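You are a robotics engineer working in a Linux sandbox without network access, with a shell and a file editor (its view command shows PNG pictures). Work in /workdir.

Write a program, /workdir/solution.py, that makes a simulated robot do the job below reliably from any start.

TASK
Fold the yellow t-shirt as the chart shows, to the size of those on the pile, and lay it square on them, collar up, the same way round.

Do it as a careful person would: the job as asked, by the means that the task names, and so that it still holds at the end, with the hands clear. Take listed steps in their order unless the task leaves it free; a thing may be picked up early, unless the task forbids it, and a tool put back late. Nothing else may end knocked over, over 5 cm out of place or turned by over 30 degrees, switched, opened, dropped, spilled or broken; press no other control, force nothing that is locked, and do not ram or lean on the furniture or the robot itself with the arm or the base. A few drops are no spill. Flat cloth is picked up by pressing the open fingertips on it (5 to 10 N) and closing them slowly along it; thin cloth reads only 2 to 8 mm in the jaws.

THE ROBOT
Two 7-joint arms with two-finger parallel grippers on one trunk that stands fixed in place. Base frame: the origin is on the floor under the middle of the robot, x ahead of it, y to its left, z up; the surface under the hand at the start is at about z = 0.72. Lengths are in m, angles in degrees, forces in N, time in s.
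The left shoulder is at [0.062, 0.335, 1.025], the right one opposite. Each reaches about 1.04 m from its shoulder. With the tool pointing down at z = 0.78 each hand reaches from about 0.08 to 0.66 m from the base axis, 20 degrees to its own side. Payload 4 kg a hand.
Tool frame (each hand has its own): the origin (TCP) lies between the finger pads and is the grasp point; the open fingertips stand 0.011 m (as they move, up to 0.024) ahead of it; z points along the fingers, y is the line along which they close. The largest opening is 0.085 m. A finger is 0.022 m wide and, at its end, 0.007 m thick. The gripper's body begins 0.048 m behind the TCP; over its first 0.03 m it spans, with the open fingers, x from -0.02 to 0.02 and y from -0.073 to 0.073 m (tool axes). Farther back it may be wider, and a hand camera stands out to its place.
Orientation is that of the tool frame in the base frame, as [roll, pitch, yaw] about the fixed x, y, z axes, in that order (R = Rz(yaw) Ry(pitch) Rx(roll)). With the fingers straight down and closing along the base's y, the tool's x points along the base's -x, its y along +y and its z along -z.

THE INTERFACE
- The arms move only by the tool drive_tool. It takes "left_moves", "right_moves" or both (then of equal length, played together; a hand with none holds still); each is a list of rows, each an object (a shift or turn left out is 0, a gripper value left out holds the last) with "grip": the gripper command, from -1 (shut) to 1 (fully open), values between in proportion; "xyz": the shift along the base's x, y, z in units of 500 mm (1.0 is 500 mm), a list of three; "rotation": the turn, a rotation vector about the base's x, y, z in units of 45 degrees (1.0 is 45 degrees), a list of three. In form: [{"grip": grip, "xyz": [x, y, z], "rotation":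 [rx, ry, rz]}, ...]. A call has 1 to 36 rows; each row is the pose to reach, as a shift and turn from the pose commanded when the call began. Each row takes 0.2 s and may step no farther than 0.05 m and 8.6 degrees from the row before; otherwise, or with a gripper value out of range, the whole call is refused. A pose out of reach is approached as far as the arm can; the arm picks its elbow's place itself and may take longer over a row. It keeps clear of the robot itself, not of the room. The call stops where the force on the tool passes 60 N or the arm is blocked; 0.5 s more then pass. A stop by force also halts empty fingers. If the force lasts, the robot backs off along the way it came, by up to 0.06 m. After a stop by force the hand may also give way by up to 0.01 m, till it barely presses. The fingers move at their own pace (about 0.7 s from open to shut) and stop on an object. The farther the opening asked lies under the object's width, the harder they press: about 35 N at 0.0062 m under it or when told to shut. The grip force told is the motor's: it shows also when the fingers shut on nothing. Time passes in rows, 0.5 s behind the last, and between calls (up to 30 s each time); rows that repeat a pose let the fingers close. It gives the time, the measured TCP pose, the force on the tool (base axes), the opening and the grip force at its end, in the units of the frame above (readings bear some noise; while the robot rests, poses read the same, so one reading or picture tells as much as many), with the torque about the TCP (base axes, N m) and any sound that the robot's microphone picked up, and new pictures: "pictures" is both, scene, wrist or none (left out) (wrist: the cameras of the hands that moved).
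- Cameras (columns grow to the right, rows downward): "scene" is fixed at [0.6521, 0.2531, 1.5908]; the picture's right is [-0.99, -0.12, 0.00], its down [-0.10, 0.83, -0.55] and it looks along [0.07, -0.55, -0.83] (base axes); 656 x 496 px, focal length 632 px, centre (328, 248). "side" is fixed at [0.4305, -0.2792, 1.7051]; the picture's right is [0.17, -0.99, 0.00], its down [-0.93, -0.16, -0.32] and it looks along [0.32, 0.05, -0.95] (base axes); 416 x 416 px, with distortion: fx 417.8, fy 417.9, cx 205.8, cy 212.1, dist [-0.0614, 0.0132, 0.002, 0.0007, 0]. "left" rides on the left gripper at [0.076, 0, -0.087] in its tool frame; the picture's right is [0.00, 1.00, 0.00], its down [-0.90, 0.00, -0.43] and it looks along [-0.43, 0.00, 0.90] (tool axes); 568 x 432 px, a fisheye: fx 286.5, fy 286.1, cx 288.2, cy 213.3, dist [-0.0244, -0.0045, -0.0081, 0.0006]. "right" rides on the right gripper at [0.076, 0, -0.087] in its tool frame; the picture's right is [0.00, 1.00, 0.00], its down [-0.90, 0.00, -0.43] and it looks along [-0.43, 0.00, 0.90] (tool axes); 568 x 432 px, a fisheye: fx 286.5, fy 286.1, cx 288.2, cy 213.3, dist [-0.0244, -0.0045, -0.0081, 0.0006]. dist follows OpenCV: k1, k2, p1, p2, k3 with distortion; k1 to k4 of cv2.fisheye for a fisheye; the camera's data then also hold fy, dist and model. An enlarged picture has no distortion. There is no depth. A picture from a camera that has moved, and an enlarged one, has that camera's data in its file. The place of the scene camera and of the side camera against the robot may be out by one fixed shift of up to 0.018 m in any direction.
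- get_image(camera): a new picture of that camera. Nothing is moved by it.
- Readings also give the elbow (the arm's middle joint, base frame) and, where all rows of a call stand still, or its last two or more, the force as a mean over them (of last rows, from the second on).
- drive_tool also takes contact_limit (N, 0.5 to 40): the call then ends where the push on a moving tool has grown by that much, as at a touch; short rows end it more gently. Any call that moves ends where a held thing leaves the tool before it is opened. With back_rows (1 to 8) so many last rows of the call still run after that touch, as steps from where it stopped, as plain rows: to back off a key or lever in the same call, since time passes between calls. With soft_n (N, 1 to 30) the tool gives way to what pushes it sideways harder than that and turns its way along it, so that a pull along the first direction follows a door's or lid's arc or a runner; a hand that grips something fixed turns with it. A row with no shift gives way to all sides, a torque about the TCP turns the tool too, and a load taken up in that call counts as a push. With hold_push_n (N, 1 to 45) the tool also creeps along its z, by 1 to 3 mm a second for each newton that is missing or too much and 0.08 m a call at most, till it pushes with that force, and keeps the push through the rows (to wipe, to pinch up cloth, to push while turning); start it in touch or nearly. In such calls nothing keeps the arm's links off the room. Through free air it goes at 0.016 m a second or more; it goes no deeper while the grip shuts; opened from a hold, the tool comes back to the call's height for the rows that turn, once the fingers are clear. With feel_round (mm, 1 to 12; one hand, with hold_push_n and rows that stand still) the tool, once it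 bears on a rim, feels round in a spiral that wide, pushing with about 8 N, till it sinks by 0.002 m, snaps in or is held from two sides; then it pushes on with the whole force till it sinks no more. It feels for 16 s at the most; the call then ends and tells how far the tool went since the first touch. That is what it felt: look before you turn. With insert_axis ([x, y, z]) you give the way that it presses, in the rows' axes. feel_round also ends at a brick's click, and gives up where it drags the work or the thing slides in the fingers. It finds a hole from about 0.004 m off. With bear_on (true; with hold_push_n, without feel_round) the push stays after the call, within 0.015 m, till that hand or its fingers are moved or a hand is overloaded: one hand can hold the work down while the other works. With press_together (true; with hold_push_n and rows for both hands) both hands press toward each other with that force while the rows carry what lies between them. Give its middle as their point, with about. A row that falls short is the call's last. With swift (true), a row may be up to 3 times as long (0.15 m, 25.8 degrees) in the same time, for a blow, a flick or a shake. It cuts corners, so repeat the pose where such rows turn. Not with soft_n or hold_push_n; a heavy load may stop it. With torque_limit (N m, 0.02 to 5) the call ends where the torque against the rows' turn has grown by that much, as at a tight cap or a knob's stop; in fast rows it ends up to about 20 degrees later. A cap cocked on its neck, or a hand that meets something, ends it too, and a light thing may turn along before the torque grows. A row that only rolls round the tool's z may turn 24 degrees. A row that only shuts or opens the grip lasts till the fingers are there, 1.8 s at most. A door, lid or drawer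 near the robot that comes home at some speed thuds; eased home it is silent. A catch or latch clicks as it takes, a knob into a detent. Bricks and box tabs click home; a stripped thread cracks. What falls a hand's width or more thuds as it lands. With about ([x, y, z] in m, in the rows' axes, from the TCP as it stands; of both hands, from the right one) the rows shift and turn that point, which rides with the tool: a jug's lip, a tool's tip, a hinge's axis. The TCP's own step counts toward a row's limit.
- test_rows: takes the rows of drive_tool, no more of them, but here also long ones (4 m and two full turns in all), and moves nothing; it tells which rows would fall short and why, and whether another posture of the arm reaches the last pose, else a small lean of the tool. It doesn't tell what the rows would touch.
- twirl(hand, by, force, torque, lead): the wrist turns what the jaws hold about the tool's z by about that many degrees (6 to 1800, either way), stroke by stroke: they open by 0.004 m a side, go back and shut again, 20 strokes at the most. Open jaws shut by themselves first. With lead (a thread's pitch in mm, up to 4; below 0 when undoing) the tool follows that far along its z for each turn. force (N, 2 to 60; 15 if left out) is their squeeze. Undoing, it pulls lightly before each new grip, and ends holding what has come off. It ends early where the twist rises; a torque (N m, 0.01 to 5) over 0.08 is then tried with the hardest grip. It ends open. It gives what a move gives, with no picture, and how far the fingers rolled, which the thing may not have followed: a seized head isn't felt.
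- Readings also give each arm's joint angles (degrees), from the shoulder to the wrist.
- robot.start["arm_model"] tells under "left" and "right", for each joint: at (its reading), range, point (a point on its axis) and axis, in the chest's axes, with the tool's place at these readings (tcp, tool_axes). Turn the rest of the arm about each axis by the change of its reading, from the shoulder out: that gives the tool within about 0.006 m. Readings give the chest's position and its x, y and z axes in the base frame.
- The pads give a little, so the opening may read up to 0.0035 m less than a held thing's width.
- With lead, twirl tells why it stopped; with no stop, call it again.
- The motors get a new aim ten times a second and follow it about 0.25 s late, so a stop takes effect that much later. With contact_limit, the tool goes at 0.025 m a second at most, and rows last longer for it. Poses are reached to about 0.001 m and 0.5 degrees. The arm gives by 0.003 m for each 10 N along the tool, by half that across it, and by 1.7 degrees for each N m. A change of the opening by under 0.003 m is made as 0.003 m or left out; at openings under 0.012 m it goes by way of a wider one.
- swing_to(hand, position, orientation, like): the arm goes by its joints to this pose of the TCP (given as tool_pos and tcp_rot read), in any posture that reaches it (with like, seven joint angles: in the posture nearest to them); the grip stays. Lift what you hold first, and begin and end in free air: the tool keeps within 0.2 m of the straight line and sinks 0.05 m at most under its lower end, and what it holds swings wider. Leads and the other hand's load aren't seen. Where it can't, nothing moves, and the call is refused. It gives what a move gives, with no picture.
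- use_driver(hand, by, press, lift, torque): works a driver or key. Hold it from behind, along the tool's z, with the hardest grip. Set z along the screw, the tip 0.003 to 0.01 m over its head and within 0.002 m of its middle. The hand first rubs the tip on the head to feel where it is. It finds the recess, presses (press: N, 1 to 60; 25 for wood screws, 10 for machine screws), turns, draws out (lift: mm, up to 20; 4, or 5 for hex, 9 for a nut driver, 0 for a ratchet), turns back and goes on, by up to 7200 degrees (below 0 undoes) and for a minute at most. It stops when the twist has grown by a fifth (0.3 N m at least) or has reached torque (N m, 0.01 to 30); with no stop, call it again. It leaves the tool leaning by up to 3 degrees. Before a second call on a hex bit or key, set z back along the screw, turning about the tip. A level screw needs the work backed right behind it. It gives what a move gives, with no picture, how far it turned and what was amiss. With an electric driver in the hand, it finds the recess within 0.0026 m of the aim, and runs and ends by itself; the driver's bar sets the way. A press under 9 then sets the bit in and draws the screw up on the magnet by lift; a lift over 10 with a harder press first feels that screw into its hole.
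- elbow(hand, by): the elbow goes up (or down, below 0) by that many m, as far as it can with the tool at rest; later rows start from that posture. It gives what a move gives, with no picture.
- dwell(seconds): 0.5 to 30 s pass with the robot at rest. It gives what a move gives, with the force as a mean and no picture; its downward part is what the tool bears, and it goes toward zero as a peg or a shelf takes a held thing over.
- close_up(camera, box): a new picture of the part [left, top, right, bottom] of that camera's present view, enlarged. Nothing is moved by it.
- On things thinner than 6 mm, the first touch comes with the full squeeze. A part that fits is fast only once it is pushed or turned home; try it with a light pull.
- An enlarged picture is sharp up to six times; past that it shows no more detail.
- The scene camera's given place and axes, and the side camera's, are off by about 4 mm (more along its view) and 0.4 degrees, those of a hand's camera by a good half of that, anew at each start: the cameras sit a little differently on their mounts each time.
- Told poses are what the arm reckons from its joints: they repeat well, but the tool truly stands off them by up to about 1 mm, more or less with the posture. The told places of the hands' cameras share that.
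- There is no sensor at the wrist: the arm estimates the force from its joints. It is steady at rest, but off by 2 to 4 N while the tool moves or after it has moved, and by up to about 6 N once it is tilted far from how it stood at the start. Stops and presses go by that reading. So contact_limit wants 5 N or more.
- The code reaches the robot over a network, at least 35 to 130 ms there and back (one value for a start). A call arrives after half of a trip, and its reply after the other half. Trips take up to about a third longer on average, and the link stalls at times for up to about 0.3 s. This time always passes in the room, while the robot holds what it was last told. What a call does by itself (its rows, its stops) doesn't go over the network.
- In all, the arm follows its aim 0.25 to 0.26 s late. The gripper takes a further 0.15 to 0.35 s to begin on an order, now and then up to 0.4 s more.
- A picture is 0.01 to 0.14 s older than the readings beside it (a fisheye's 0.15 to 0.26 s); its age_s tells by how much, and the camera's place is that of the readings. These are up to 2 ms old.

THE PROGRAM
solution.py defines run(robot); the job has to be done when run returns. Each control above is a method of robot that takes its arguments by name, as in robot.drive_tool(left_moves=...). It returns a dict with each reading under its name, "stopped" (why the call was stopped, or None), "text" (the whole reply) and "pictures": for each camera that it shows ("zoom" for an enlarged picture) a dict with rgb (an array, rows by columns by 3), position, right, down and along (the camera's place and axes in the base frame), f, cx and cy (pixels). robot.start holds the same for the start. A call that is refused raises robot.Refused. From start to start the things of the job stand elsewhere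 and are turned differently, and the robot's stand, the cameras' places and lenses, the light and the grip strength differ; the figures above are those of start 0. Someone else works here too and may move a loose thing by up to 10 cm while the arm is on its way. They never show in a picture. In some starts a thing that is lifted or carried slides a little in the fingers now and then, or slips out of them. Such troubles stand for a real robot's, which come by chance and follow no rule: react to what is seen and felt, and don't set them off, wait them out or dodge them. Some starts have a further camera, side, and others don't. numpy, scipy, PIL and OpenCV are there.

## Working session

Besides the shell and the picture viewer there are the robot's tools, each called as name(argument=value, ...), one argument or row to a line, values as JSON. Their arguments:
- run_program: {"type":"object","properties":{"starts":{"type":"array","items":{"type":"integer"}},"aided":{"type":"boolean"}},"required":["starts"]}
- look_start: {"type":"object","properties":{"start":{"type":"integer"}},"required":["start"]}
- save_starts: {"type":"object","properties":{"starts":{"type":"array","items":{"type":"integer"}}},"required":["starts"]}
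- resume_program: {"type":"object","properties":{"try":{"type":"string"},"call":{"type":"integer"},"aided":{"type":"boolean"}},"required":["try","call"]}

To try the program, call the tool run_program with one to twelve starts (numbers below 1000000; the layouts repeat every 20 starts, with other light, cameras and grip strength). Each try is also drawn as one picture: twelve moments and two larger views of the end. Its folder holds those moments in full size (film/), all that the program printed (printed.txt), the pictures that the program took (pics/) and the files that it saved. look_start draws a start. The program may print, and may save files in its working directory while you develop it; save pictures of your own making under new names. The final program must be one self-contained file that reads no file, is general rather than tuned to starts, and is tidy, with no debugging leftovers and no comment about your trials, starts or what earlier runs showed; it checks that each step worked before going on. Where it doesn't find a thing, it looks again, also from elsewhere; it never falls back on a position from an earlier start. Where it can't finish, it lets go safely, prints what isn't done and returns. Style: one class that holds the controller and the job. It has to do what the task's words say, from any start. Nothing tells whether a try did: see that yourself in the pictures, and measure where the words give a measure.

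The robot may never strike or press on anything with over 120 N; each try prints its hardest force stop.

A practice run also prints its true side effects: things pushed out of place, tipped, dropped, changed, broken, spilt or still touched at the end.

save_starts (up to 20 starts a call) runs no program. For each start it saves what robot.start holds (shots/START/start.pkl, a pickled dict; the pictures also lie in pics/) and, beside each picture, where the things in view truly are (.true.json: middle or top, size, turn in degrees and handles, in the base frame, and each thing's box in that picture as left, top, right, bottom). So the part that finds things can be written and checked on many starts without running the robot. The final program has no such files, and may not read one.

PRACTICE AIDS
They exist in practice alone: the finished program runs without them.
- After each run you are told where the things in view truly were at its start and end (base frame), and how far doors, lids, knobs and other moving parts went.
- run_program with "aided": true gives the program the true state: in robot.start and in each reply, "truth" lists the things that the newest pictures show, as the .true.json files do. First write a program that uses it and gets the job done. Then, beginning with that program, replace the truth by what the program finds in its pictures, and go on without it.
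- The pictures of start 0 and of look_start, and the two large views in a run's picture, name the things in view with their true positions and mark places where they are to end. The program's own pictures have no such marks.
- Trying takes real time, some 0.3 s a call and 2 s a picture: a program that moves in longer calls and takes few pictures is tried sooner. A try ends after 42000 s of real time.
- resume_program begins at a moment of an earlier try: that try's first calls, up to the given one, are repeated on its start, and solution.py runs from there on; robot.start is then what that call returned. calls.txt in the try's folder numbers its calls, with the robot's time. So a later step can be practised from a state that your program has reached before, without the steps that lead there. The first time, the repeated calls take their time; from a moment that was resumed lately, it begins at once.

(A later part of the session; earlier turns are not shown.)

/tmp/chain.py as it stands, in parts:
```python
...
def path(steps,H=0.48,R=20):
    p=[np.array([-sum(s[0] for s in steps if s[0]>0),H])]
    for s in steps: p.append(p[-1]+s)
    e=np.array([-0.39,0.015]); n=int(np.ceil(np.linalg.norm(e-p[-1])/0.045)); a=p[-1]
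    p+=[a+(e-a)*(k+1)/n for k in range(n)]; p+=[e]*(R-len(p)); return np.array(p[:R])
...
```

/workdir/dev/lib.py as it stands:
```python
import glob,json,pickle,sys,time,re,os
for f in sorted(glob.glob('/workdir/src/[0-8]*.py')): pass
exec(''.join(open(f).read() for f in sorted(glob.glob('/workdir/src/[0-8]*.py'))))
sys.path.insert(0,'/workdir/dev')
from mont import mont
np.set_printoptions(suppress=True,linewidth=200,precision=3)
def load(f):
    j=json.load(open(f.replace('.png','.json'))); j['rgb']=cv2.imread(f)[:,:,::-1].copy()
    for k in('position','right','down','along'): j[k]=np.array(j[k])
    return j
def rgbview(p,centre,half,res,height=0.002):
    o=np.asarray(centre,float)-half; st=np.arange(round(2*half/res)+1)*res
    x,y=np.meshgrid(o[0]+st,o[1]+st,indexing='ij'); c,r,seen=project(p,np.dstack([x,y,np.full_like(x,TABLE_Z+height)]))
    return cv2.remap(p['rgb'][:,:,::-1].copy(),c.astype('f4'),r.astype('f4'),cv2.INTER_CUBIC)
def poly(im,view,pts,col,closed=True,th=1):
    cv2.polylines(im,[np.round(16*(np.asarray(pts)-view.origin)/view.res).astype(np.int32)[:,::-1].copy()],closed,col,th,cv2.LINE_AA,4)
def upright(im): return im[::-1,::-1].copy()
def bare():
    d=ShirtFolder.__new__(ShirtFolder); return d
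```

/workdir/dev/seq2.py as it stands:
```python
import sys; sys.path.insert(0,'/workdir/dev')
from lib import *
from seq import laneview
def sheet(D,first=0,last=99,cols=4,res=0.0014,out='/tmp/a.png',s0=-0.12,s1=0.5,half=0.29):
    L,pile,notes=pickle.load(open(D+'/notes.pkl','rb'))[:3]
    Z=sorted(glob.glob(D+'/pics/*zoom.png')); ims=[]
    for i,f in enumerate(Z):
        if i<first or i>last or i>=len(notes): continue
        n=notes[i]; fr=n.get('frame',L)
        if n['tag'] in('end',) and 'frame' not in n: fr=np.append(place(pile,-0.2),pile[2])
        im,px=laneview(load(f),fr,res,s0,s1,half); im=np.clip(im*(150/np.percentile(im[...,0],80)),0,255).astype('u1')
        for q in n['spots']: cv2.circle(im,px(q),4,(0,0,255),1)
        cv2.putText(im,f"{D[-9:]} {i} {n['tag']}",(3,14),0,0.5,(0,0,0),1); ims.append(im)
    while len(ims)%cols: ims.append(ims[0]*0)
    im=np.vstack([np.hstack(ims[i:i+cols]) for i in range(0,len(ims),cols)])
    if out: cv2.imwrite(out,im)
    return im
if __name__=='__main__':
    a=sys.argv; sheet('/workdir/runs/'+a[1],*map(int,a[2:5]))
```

View /tmp/a.png

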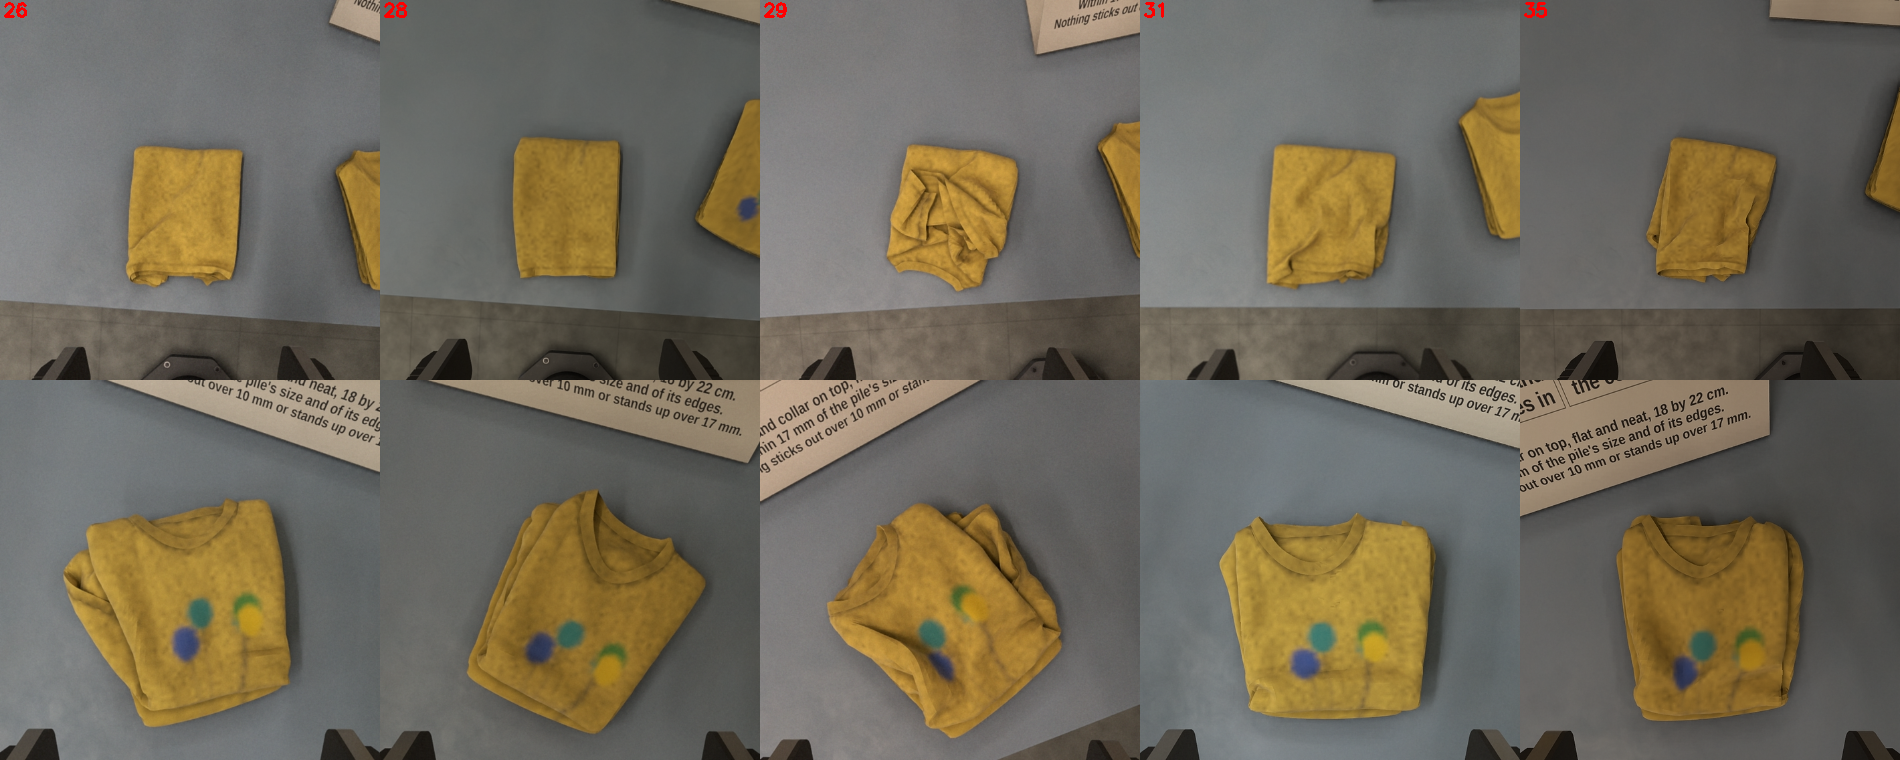

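```bash
cd /workdir; python3 - <<'E'
import cv2,glob,numpy as np
rows=[]
for n in (40,51,46):
    D=f'runs/015_start{n}/pics/'
    P=sorted(glob.glob(D+'*.png')); sc=[i for i,f in enumerate(P) if 'scene' in f]
    i=sc[-2]; Z=[f for f in P[:i] if 'zoom' in f][-1]
    F=[Z]+P[i-2:i+1]
    ims=[cv2.resize(cv2.imread(f),(480,380)) for f in F]
    for im,f in zip(ims,F): cv2.putText(im,f[9:],(3,16),0,0.5,(0,0,255),2)
    rows.append(np.hstack(ims))
cv2.imwrite('/tmp/a.png',np.vstack(rows))
E
```

```text
(no output)
```

View /tmp/a.png

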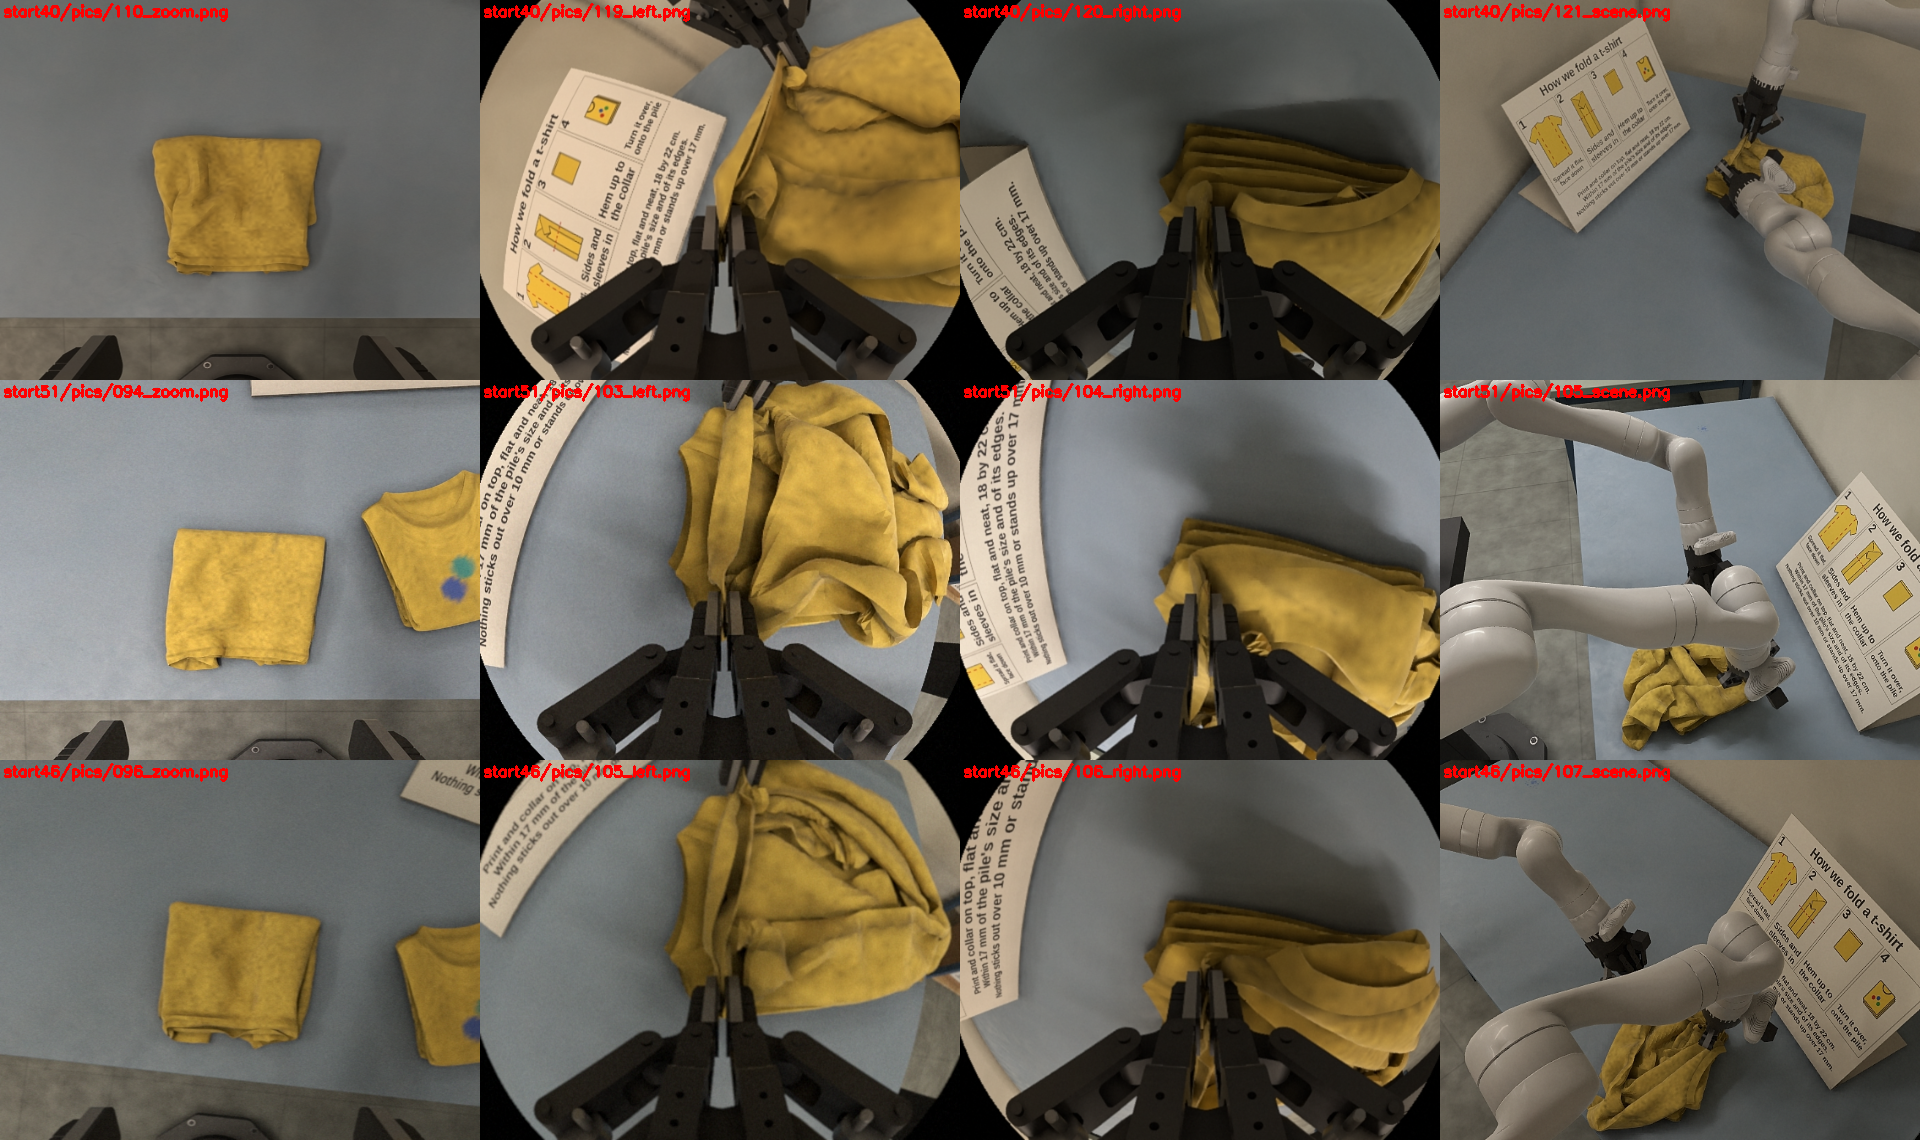

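```bash
cd /workdir; for n in 40 43 46 49 51 56 57; do echo == $n; grep -E '^(EDGES|STRIP|PACKET|FIT|COLLAR|SETBACK|TRUTH (hem|side)|GRIPS)' runs/015_start$n/log.txt | awk '/^FIT True/{f=1} f' | head -22 | cut -c1-200 | sed "s/'//g"; done
```

```text
== 40
FIT True (-.007,.001) 0 err 0.0072 hem 0.020
EDGES -1 [(152,155,155,155,154,154,154,175,181,174,134), (136,153,157,159,162,162,163,179,193,186,90)] (.040,.153,.366,.196) hem 0.020
GRIPS l f1 s(20,0)
TRUTH side open 0.79 top 0.755 own [(.018,-.059), (.011,.151), (.296,.169), (.298,-.154)] neck (.416,-.007)
EDGES -1 [(152,155,153,155,154,154,152,175,181,174,126), (80,87,99,113,120,136,159,183,189,136,64)] (.338,.189) hem 0.017
GRIPS r f1 s(24,0)
TRUTH side open 0.7 top 0.758 own [(.019,-.057), (.011,.151), (.295,.169), (.327,-.044)] neck (.419,-.005)
EDGES -1 [(150,153,151,153,152,152,150,173,179,172,126), (82,91,97,103,106,104,100,95,89,84,72)] () hem 0.017
EDGES 1 [(140,152,152,154,154,154,152,177,183,177,141), (78,88,94,102,104,102,98,94,87,81,69)] (.040,.150,.386,.177) hem 0.022
GRIPS l f-0 s(20,-0)
TRUTH side open 0.62 top 0.757 own [(.017,-.058), (.007,.060), (.281,.167), (.327,-.043)] neck (.418,-.001)
EDGES 1 [(92,94,96,104,116,124,146,177,181,175,123), (78,88,92,100,102,100,96,92,85,77,65)] (.374,.177) hem 0.019
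GRIPS l f-0 s(30,-0)
TRUTH side open 0.55 top 0.757 own [(.017,-.058), (.012,.036), (.349,.099), (.327,-.043)] neck (.418,-.001)
EDGES 1 [(92,96,98,104,106,108,106,101,105,95,85), (78,88,94,102,104,102,98,92,85,77,65)] () hem 0.017
STRIP (.748,.004,.549) (.415,.199) over (2,8,14,5)
GRIPS r f91 s(4,26) l f91 s(4,-14)
COLLAR (.005,.014)
TRUTH hem open 0.27 top 0.76 own [(.271,-.038), (.260,.063), (.184,.101), (.170,-.036)] neck (.254,.004)
PACKET (.702,.010,6.049) (.211,.193) over (4,8,6,10)
PACKET (.668,.002,180.000) (.210,.196) over (2,8,6,6)
GRIPS r f-90 s(7,14) l f-90 s(7,-26)
== 43
FIT True (-.022,.006) 2 err 0.0069 hem 0.026
EDGES -1 [(107,138,156,159,158,156,155,185,183,184,131), (151,154,157,160,163,165,184,217,214,196,90)] (.023,.151,.353,.209) hem 0.013
GRIPS r f15 s(4,1)
TRUTH side open 0.84 top 0.747 own [(-.053,-.054), (-.017,.130), (.270,.169), (.252,-.166)] neck (.371,.018)
EDGES -1 [(107,136,155,157,156,154,154,182,181,180,118), (102,98,110,117,134,150,204,208,202,148,70)] (.332,.203) hem 0.017
GRIPS r f15 s(44,12)
TRUTH side open 0.71 top 0.754 own [(-.049,-.055), (-.017,.130), (.270,.169), (.256,-.009)] neck (.371,.018)
EDGES -1 [(107,138,156,158,157,155,155,184,181,182,125), (103,100,104,100,98,97,95,93,91,85,74)] () hem 0.013
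EDGES 1 [(98,130,151,156,156,154,155,185,184,186,138), (107,106,107,103,100,98,96,93,90,83,74)] (.068,.142,.385,.185) hem 0.021
GRIPS r f13 s(35,8) l f13 s(64,15)
SETBACK the fingers have missed the cloth
TRUTH side open 0.71 top 0.754 own [(-.051,-.046), (-.013,.134), (.268,.165), (.256,-.008)] neck (.370,.020)
EDGES 1 [(98,126,152,165,163,161,159,189,182,176,148), (101,98,102,101,100,98,96,92,89,83,73)] (.070,.142,.379,.176) hem 0.020
GRIPS r f13 s(35,8) l f13 s(62,15)
SETBACK the fingers have missed the cloth
TRUTH side open 0.71 top 0.754 own [(-.052,-.041), (-.010,.136), (.266,.161), (.256,-.008)] neck (.371,.019)
EDGES 1 [(98,124,151,167,166,163,160,189,180,171,148), (97,94,99,99,100,98,96,92,89,83,73)] (.070,.140,.367,.171) hem 0.019
GRIPS r f13 s(31,7) l f13 s(62,15)
SETBACK the fingers have missed the cloth
TRUTH side open 0.71 top 0.754 own [(-.053,-.037), (-.007,.139), (.265,.157), (.256,-.008)] neck (.372,.019)
EDGES 1 [(100,124,152,169,168,164,160,188,175,162,153), (93,90,95,97,99,98,95,91,89,82,73)] (.070,.140,.332,.181) hem 0.018
GRIPS r f13 s(25,6) l f13 s(60,14)
== 46
FIT True (-.004,-.014) 1 err 0.0079 hem 0.018
EDGES -1 [(153,153,156,158,157,157,156,182,181,169,150), (150,156,155,157,158,162,166,198,191,180,94)] (.033,.156,.360,.185) hem 0.018
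GRIPS r f9 s(43,7) l f9 s(45,7)
TRUTH side open 0.69 top 0.754 own [(.019,-.062), (.022,.135), (.358,.147), (.343,-.061)] neck (.432,-.005)
EDGES -1 [(151,151,153,155,156,156,155,182,181,153,146), (86,91,93,91,90,89,86,83,82,82,81)] () hem 0.017
EDGES 1 [(103,153,154,156,156,156,154,178,181,174,149), (81,89,92,91,89,89,86,84,84,84,84)] (.044,.154,.363,.177) hem 0.022
GRIPS l f10 s(24,4) r f10 s(22,4)
TRUTH side open 0.55 top 0.766 own [(.014,-.058), (.025,.032), (.363,.033), (.343,-.061)] neck (.432,-.005)
EDGES 1 [(91,96,96,100,104,106,105,103,102,103,102), (83,88,89,89,89,89,86,85,85,85,84)] () hem 0.017
STRIP (.767,.103,10.463) (.420,.188) over (6,2,14,4)
GRIPS r f100 s(-1,26) l f100 s(7,-13)
COLLAR (.003,.017)
TRUTH hem open 0.27 top 0.761 own [(.281,-.018), (.258,.060), (.190,.041), (.174,-.053)] neck (.261,.008)
PACKET (.712,.107,14.963) (.205,.190) over (2,1,8,4)
PACKET (.645,.009,183.000) (.209,.189) over (3,2,7,2)
GRIPS r f-87 s(7,14) l f-87 s(9,-26)
== 49
FIT True (-.023,-.005) 5 err 0.0083 hem 0.023
EDGES -1 [(46,154,156,156,155,153,151,189,192,165,135), (145,155,156,158,158,159,160,215,234,191,80)] (.028,.153,.344,.234) hem 0.021
GRIPS l f5 s(26,2) r f5 s(52,5)
TRUTH side open 0.69 top 0.759 own [(-.005,-.042), (-.001,.150), (.300,.167), (.320,.056)] neck (.417,.030)
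EDGES -1 [(68,153,155,154,153,152,149,189,190,165,131), (91,91,90,91,91,90,88,89,91,91,80)] () hem 0.017
EDGES 1 [(44,154,155,154,152,151,148,185,188,162,136), (90,90,91,92,92,91,89,91,93,94,85)] (.049,.154,.340,.188) hem 0.019
GRIPS r f38 s(52,40) l f6 s(22,2)
TRUTH side open 0.55 top 0.762 own [(-.005,-.039), (.011,.081), (.311,.073), (.320,.058)] neck (.417,.030)
EDGES 1 [(80,117,118,112,108,104,100,94,95,96,92), (88,88,90,90,90,91,89,90,94,94,85)] (.055,.118) hem 0.019
GRIPS l f6 s(20,2)
TRUTH side open 0.54 top 0.763 own [(-.005,-.038), (.010,.059), (.310,.074), (.319,.059)] neck (.417,.031)
EDGES 1 [(65,103,107,107,106,104,100,96,96,96,92), (84,86,88,89,90,90,88,90,92,93,85)] () hem 0.019
STRIP (.729,.406,4.158) (.419,.191) over (10,2,13,4)
GRIPS r f94 s(2,26) l f94 s(5,-14)
COLLAR (.008,.015)
TRUTH hem open 0.27 top 0.762 own [(.282,.002), (.239,.099), (.136,.078), (.147,.061)] neck (.249,.041)
PACKET (.678,.421,10.158) (.209,.195) over (4,5,13,3)
PACKET (.691,.366,175.000) (.211,.196) over (2,5,12,4)
GRIPS r f85 s(10,25) l f85 s(6,-15)
== 51
FIT True (-.002,-.013) 3 err 0.0044 hem 0.015
EDGES -1 [(152,150,154,157,159,157,155,186,180,170,105), (151,151,155,158,158,156,161,205,191,167,91)] (.026,.151,.338,.193) hem 0.015
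GRIPS l f3 s(28,2) r f3 s(30,2)
TRUTH side open 0.69 top 0.757 own [(.028,-.062), (.010,.118), (.319,.165), (.312,-.033)] neck (.432,-.004)
EDGES -1 [(152,150,154,157,159,157,155,184,180,170,101), (91,93,93,90,89,84,82,81,81,81,73)] () hem 0.015
EDGES 1 [(145,150,153,156,155,154,151,180,175,164,103), (90,93,94,91,92,87,87,86,87,88,80)] (.042,.151,.369,.169) hem 0.017
GRIPS r f20 s(51,19) l f4 s(22,2)
TRUTH side open 0.53 top 0.757 own [(.028,-.059), (.017,.032), (.336,.073), (.313,-.033)] neck (.432,-.004)
EDGES 1 [(96,100,101,100,101,100,97,94,93,93,91), (88,91,92,91,90,87,87,86,87,87,80)] () hem 0.014
STRIP (.730,.282,3.796) (.414,.186) over (8,5,12,3)
GRIPS r f94 s(3,26) l f94 s(5,-14)
COLLAR (.012,.001)
TRUTH hem open 0.27 top 0.759 own [(.299,-.056), (.278,.059), (.169,.065), (.149,-.042)] neck (.267,-.011)
PACKET (.685,.280,6.796) (.207,.187) over (1,4,8,5)
PACKET (.642,.154,177.500) (.211,.188) over (3,3,9,4)
GRIPS r f-92 s(8,14) l f-92 s(6,-26)
== 56
FIT True (.005,.010) 3 err 0.0065 hem 0.009
EDGES -1 [(165,160,155,155,155,156,182,184,180,174,110), (155,157,160,162,164,166,170,207,223,189,95)] (.021,.156,.347,.221) hem 0.009
GRIPS r f3 s(28,2) l f-29 s(33,-18)
TRUTH side open 0.67 top 0.757 own [(.015,-.033), (.018,.163), (.320,.153), (.336,.051)] neck (.436,.033)
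EDGES -1 [(161,158,153,155,155,155,178,184,180,176,118), (85,81,80,80,78,78,76,76,75,72,69)] () hem 0.010
EDGES 1 [(159,160,153,154,154,154,157,183,179,174,124), (85,81,80,80,80,79,77,77,76,74,71)] (.038,.162,.373,.177) hem 0.013
GRIPS l f3 s(20,1)
TRUTH side open 0.59 top 0.757 own [(.013,-.032), (.016,.059), (.316,.144), (.336,.051)] neck (.436,.034)
EDGES 1 [(98,99,103,106,108,115,163,165,170,166,114), (85,81,80,80,80,79,79,78,78,75,73)] (.372,.171) hem 0.012
GRIPS l f3 s(28,2)
TRUTH side open 0.52 top 0.759 own [(.013,-.032), (.018,.057), (.348,.124), (.337,.049)] neck (.436,.036)
EDGES 1 [(98,99,105,107,108,108,107,107,110,92,86), (83,79,80,80,80,79,77,76,76,72,69)] () hem 0.012
STRIP (.699,.472,4.653) (.425,.184) over (5,1,11,3)
GRIPS r f95 s(2,30) l f95 s(5,-14)
COLLAR (-.004,.004)
TRUTH hem open 0.27 top 0.765 own [(.286,.020), (.251,.093), (.185,.108), (.171,.034)] neck (.271,.016)
PACKET (.644,.467,5.153) (.211,.189) over (4,1,9,4)
PACKET (.647,.398,180.000) (.212,.194) over (4,4,10,4)
GRIPS r f90 s(7,26) l f90 s(7,-14)
== 57
FIT True (-.012,-.018) 2 err 0.0089 hem 0.026
EDGES -1 [(149,153,152,153,156,157,160,198,200,194,144), (152,152,152,154,156,158,160,208,197,182,92)] (.030,.152,.341,.197) hem 0.020
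GRIPS r f23 s(15,6)
TRUTH side open 0.86 top 0.746 own [(-.055,-.106), (-.066,.106), (.250,.175), (.252,-.158)] neck (.359,.021)
EDGES -1 [(147,152,150,152,155,157,158,197,198,191,135), (89,108,119,130,138,147,197,197,188,144,76)] (.117,.126,.336,.189) hem 0.022
GRIPS r f23 s(18,8)
TRUTH side open 0.81 top 0.75 own [(-.056,-.112), (-.066,.110), (.250,.175), (.226,-.150)] neck (.353,.015)
EDGES -1 [(151,154,152,154,157,157,159,197,197,191,135), (80,82,82,104,121,171,186,182,166,114,64)] (.317,.181) hem 0.021
GRIPS r f23 s(40,17)
TRUTH side open 0.7 top 0.754 own [(-.058,-.110), (-.066,.110), (.250,.175), (.211,-.042)] neck (.353,.015)
EDGES -1 [(151,155,152,154,157,158,159,197,197,191,135), (80,85,80,91,90,91,87,85,81,78,64)] () hem 0.020
EDGES 1 [(-6,156,152,153,155,155,154,195,191,186,143), (77,83,82,91,92,94,91,90,88,86,74)] (.051,.156,.387,.184) hem 0.026
GRIPS l f17 s(46,14) r f25 s(18,8)
TRUTH side open 0.52 top 0.754 own [(-.058,-.111), (-.054,.007), (.301,.070), (.211,-.042)] neck (.353,.015)
EDGES 1 [(76,100,98,96,96,95,93,92,89,86,83), (78,84,82,91,92,94,91,91,88,86,74)] () hem 0.022
STRIP (.785,-.223,23.884) (.410,.183) over (19,5,16,4)
SETBACK reach the right hand has no room to pinch the cloth [work, fold, fold_hem, end_grips, straddles, straddle]
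GRIPS l f-24 s(60,-27) r f9 s(2,0)
GRIPS l f-11 s(10,-2) r f8 s(10,1)
SETBACK the fingers have missed the cloth
GRIPS l f-11 s(10,-2) r f26 s(9,4)
GRIPS r f16 s(31,9) l f24 s(40,18)
```

```bash
cd /workdir; python3 - <<'E'
import sys; sys.path.insert(0,'dev')
from seq2 import *
rows=[]
for n in (33,46,49,51,56):
    D=f'/workdir/runs/015_start{n}'
    notes=pickle.load(open(D+'/notes.pkl','rb'))[2]
    tags=[x['tag'] for x in notes]
    hem=tags.index('hem'); first=tags.index('side')-1
    idx=[first,first+1,hem-2,hem-1,hem]
    rows.append(np.hstack([sheet(D,i,i,1,0.0015,None,-0.05,0.5,0.26) for i in idx]))
cv2.imwrite('/tmp/a.png',np.vstack(rows))
E
```

```text
(no output)
```

View /tmp/a.png

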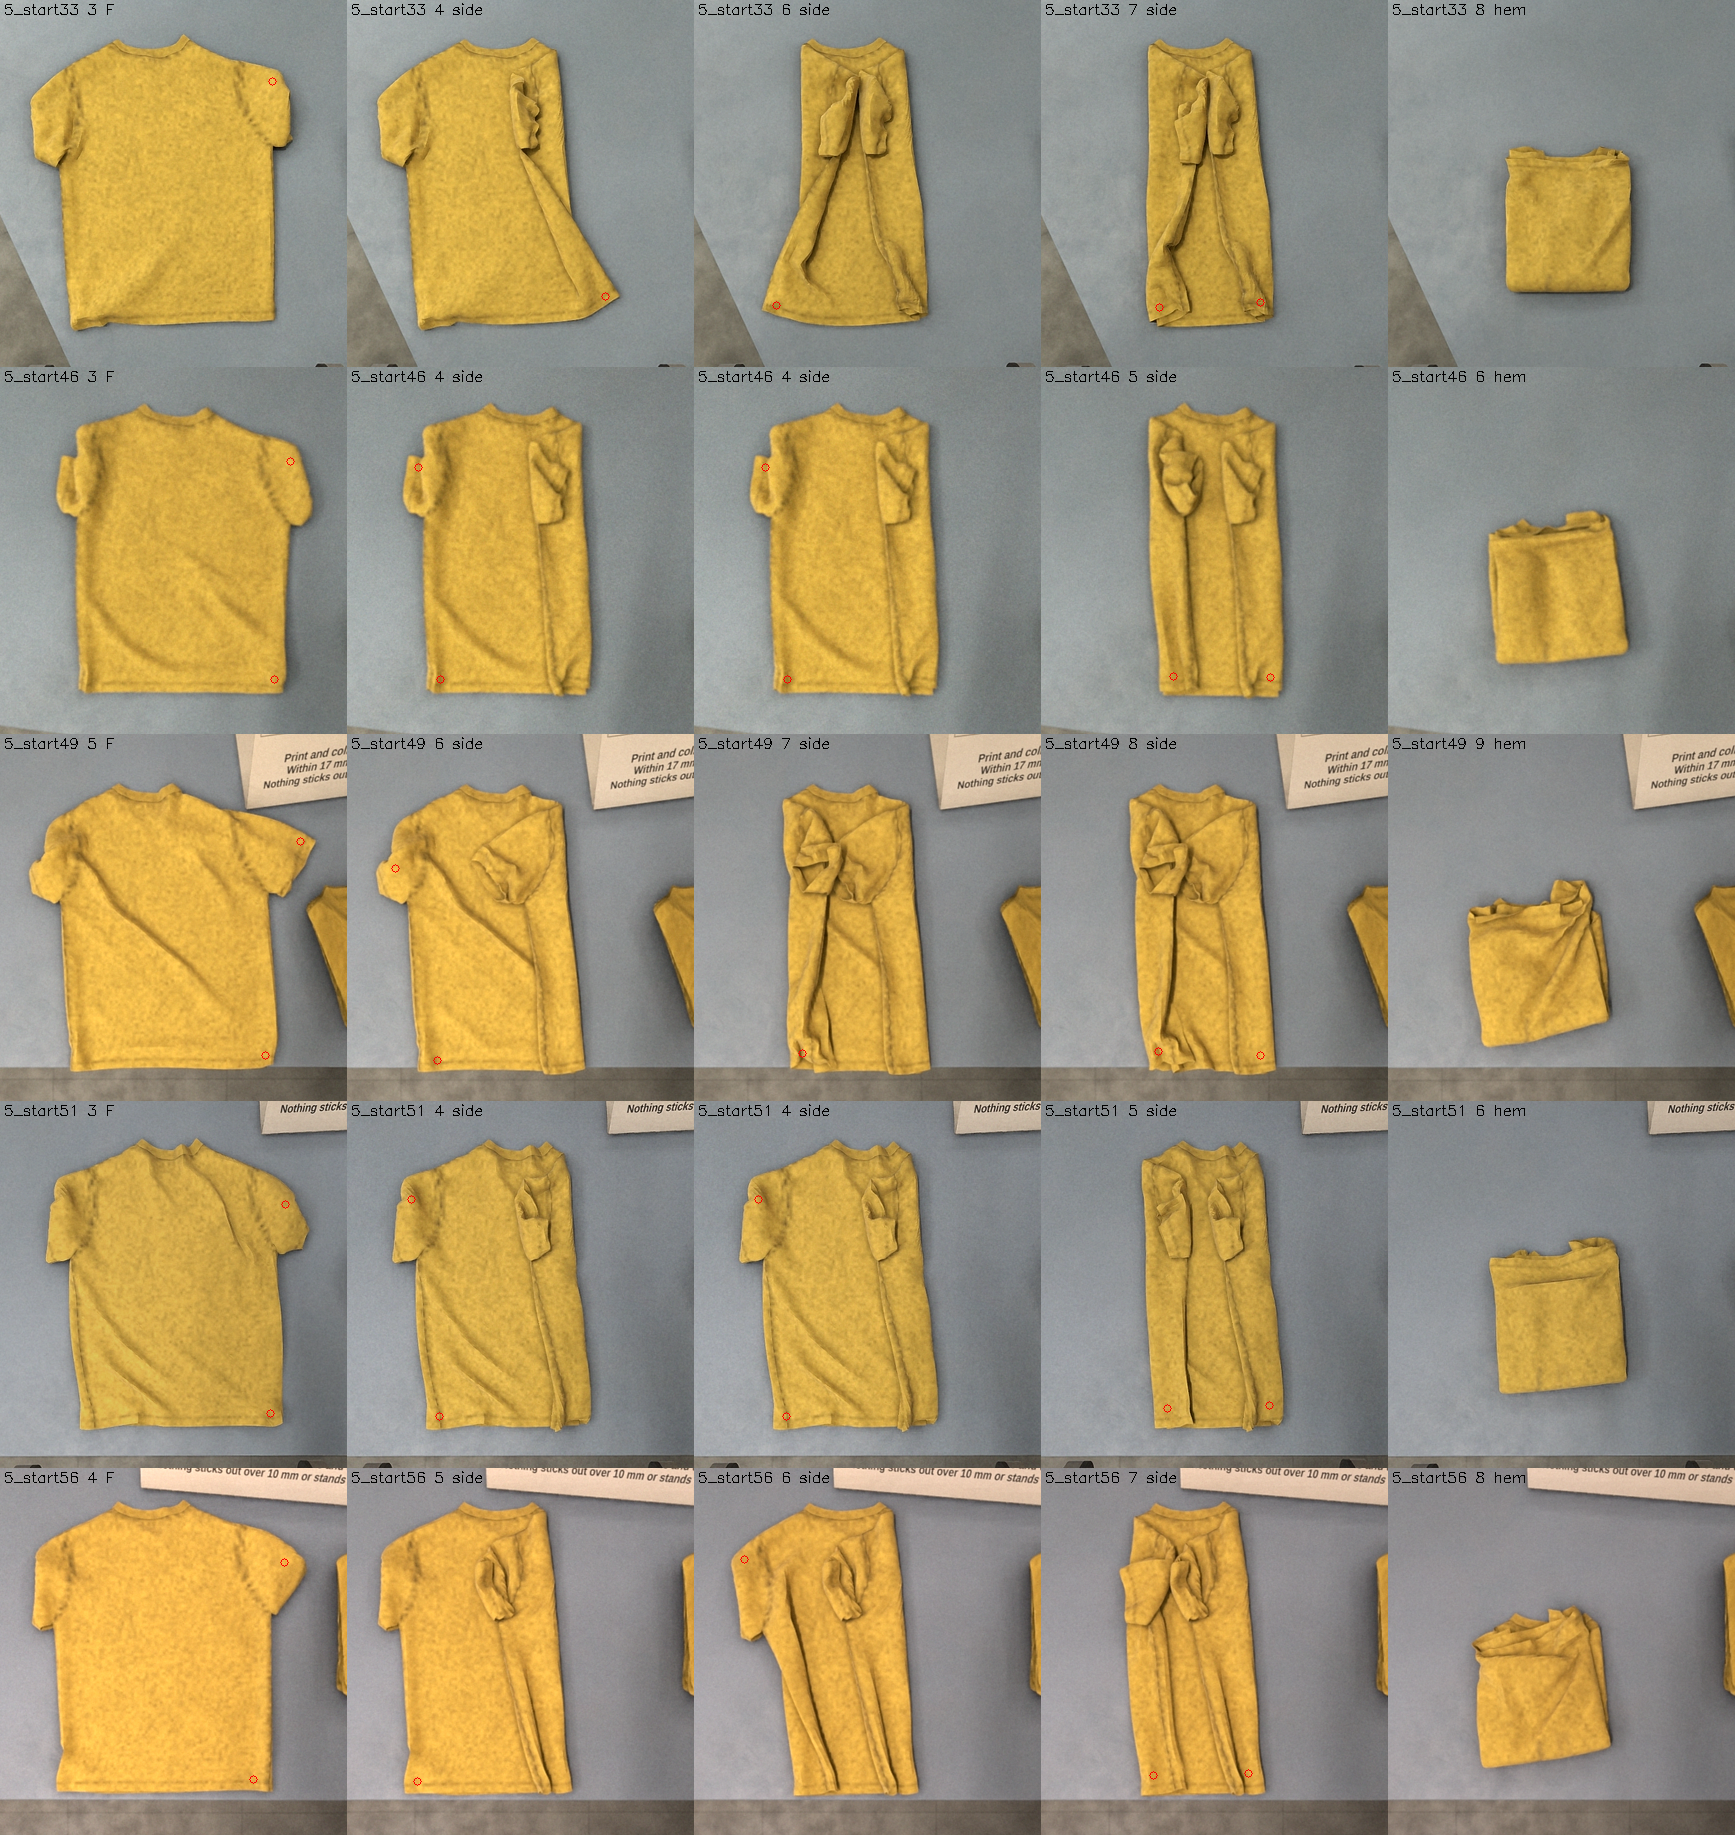

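```bash
cd /workdir; for n in 46 49 51 56; do echo == $n; awk '/^STRIP/{f=1} f' runs/015_start$n/log.txt | sed 's/ J([^)]*)//g' | cut -c1-160 | head -8;done; python3 - <<'E'
import sys; sys.path.insert(0,'dev')
from seq2 import *
rows=[]
for n in (46,49,51,56):
    D=f'runs/015_start{n}/pics/'
    P=sorted(glob.glob(D+'*.png')); sc=[i for i,f in enumerate(P) if 'scene' in f]
    i=sc[-3]
    F=P[i-3:i+1]
    ims=[cv2.resize(cv2.imread(f),(480,380)) for f in F]
    for im,f in zip(ims,F): cv2.putText(im,f[9:],(3,16),0,0.5,(0,0,255),2)
    rows.append(np.hstack(ims))
cv2.imwrite('/tmp/a.png',np.vstack(rows))
E
```

```text
== 46
STRIP (.767,.103,10.463) (.420,.188) over (6,2,14,4)
GRIPS r f100 s(-1,26) l f100 s(7,-13)
 approach 16r 12s t=131 R(.574,-.006,.756) F(0,0,-1) w54.3 L(.555,.138,.754) F(-0,1,-2) w54.3
 pinch 11r 88s t=133 R(.596,-.001,.728) F(-2,-1,4) w3.6 L(.578,.142,.725) F(-2,0,4) w4.0
 fold_hem 16r 197s t=138 L(.584,.142,.887) F(-2,1,-1) w4.0 R(.610,.000,.890) F(-0,-1,-0) w3.6
COLLAR (.003,.017)
 fold_hem 8r 150s t=141 L(.759,.190,.743) F(-0,1,-1) w4.0 R(.797,.050,.746) F(-1,-1,1) w3.6
 fold_hem 6r 71s t=143 R(.824,.057,.803) F(-1,0,1) w50.3 L(.787,.196,.790) F(-2,-0,-2) w50.3
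== 49
STRIP (.729,.406,4.158) (.419,.191) over (10,2,13,4)
GRIPS r f94 s(2,26) l f94 s(5,-14)
 approach 16r 13s t=177 R(.520,.315,.757) F(1,-0,0) w54.0 L(.527,.467,.755) F(-2,-1,1) w53.2
 pinch 11r 70s t=180 R(.543,.319,.728) F(0,-1,5) w4.3 L(.549,.470,.724) F(-3,1,5) w2.8
 fold_hem 16r 128s t=184 L(.549,.470,.886) F(-2,0,1) w2.8 R(.560,.319,.891) F(0,-1,-1) w4.1
COLLAR (.008,.015)
 fold_hem 9r 113s t=188 L(.738,.496,.743) F(-1,-0,0) w2.8 R(.762,.347,.751) F(-0,-0,-0) w3.6
 fold_hem 6r 67s t=190 R(.789,.350,.811) F(0,0,-1) w50.4 L(.766,.500,.792) F(-1,0,1) w50.4
== 51
STRIP (.730,.282,3.796) (.414,.186) over (8,5,12,3)
GRIPS r f94 s(3,26) l f94 s(5,-14)
 approach 16r 19s t=133 R(.531,.191,.757) F(-1,-1,-0) w53.3 L(.527,.343,.755) F(0,-1,-1) w54.0
 pinch 11r 91s t=135 R(.555,.193,.726) F(-1,1,3) w3.6 L(.549,.346,.725) F(-2,-1,6) w3.6
 fold_hem 16r 141s t=139 L(.548,.346,.880) F(0,0,-1) w3.6 R(.559,.194,.884) F(-2,0,1) w3.6
COLLAR (.012,.001)
 fold_hem 9r 86s t=142 L(.741,.360,.742) F(0,-0,-0) w3.6 R(.753,.208,.748) F(-1,-0,0) w3.6
 fold_hem 6r 51s t=144 R(.781,.209,.804) F(0,-1,0) w50.4 L(.769,.363,.790) F(0,-0,-1) w50.4
== 56
STRIP (.699,.472,4.653) (.425,.184) over (5,1,11,3)
GRIPS r f95 s(2,30) l f95 s(5,-14)
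 approach 16r 13s t=218 R(.495,.383,.757) F(2,3,-1) w53.1 L(.492,.525,.755) F(1,-0,-0) w53.1
 pinch 11r 97s t=221 R(.516,.387,.729) F(1,3,4) w3.5 L(.514,.529,.725) F(-1,-0,7) w3.2
 fold_hem 16r 142s t=226 L(.521,.528,.888) F(3,-0,0) w3.2 R(.533,.386,.894) F(2,3,0) w3.2
COLLAR (-.004,.004)
 fold_hem 7r 90s t=228 L(.692,.546,.742) F(2,-1,1) w3.2 R(.706,.405,.752) F(4,2,0) w3.2
 fold_hem 6r 67s t=231 R(.734,.408,.811) F(1,2,1) w49.9 L(.720,.549,.790) F(1,-0,0) w49.9
```

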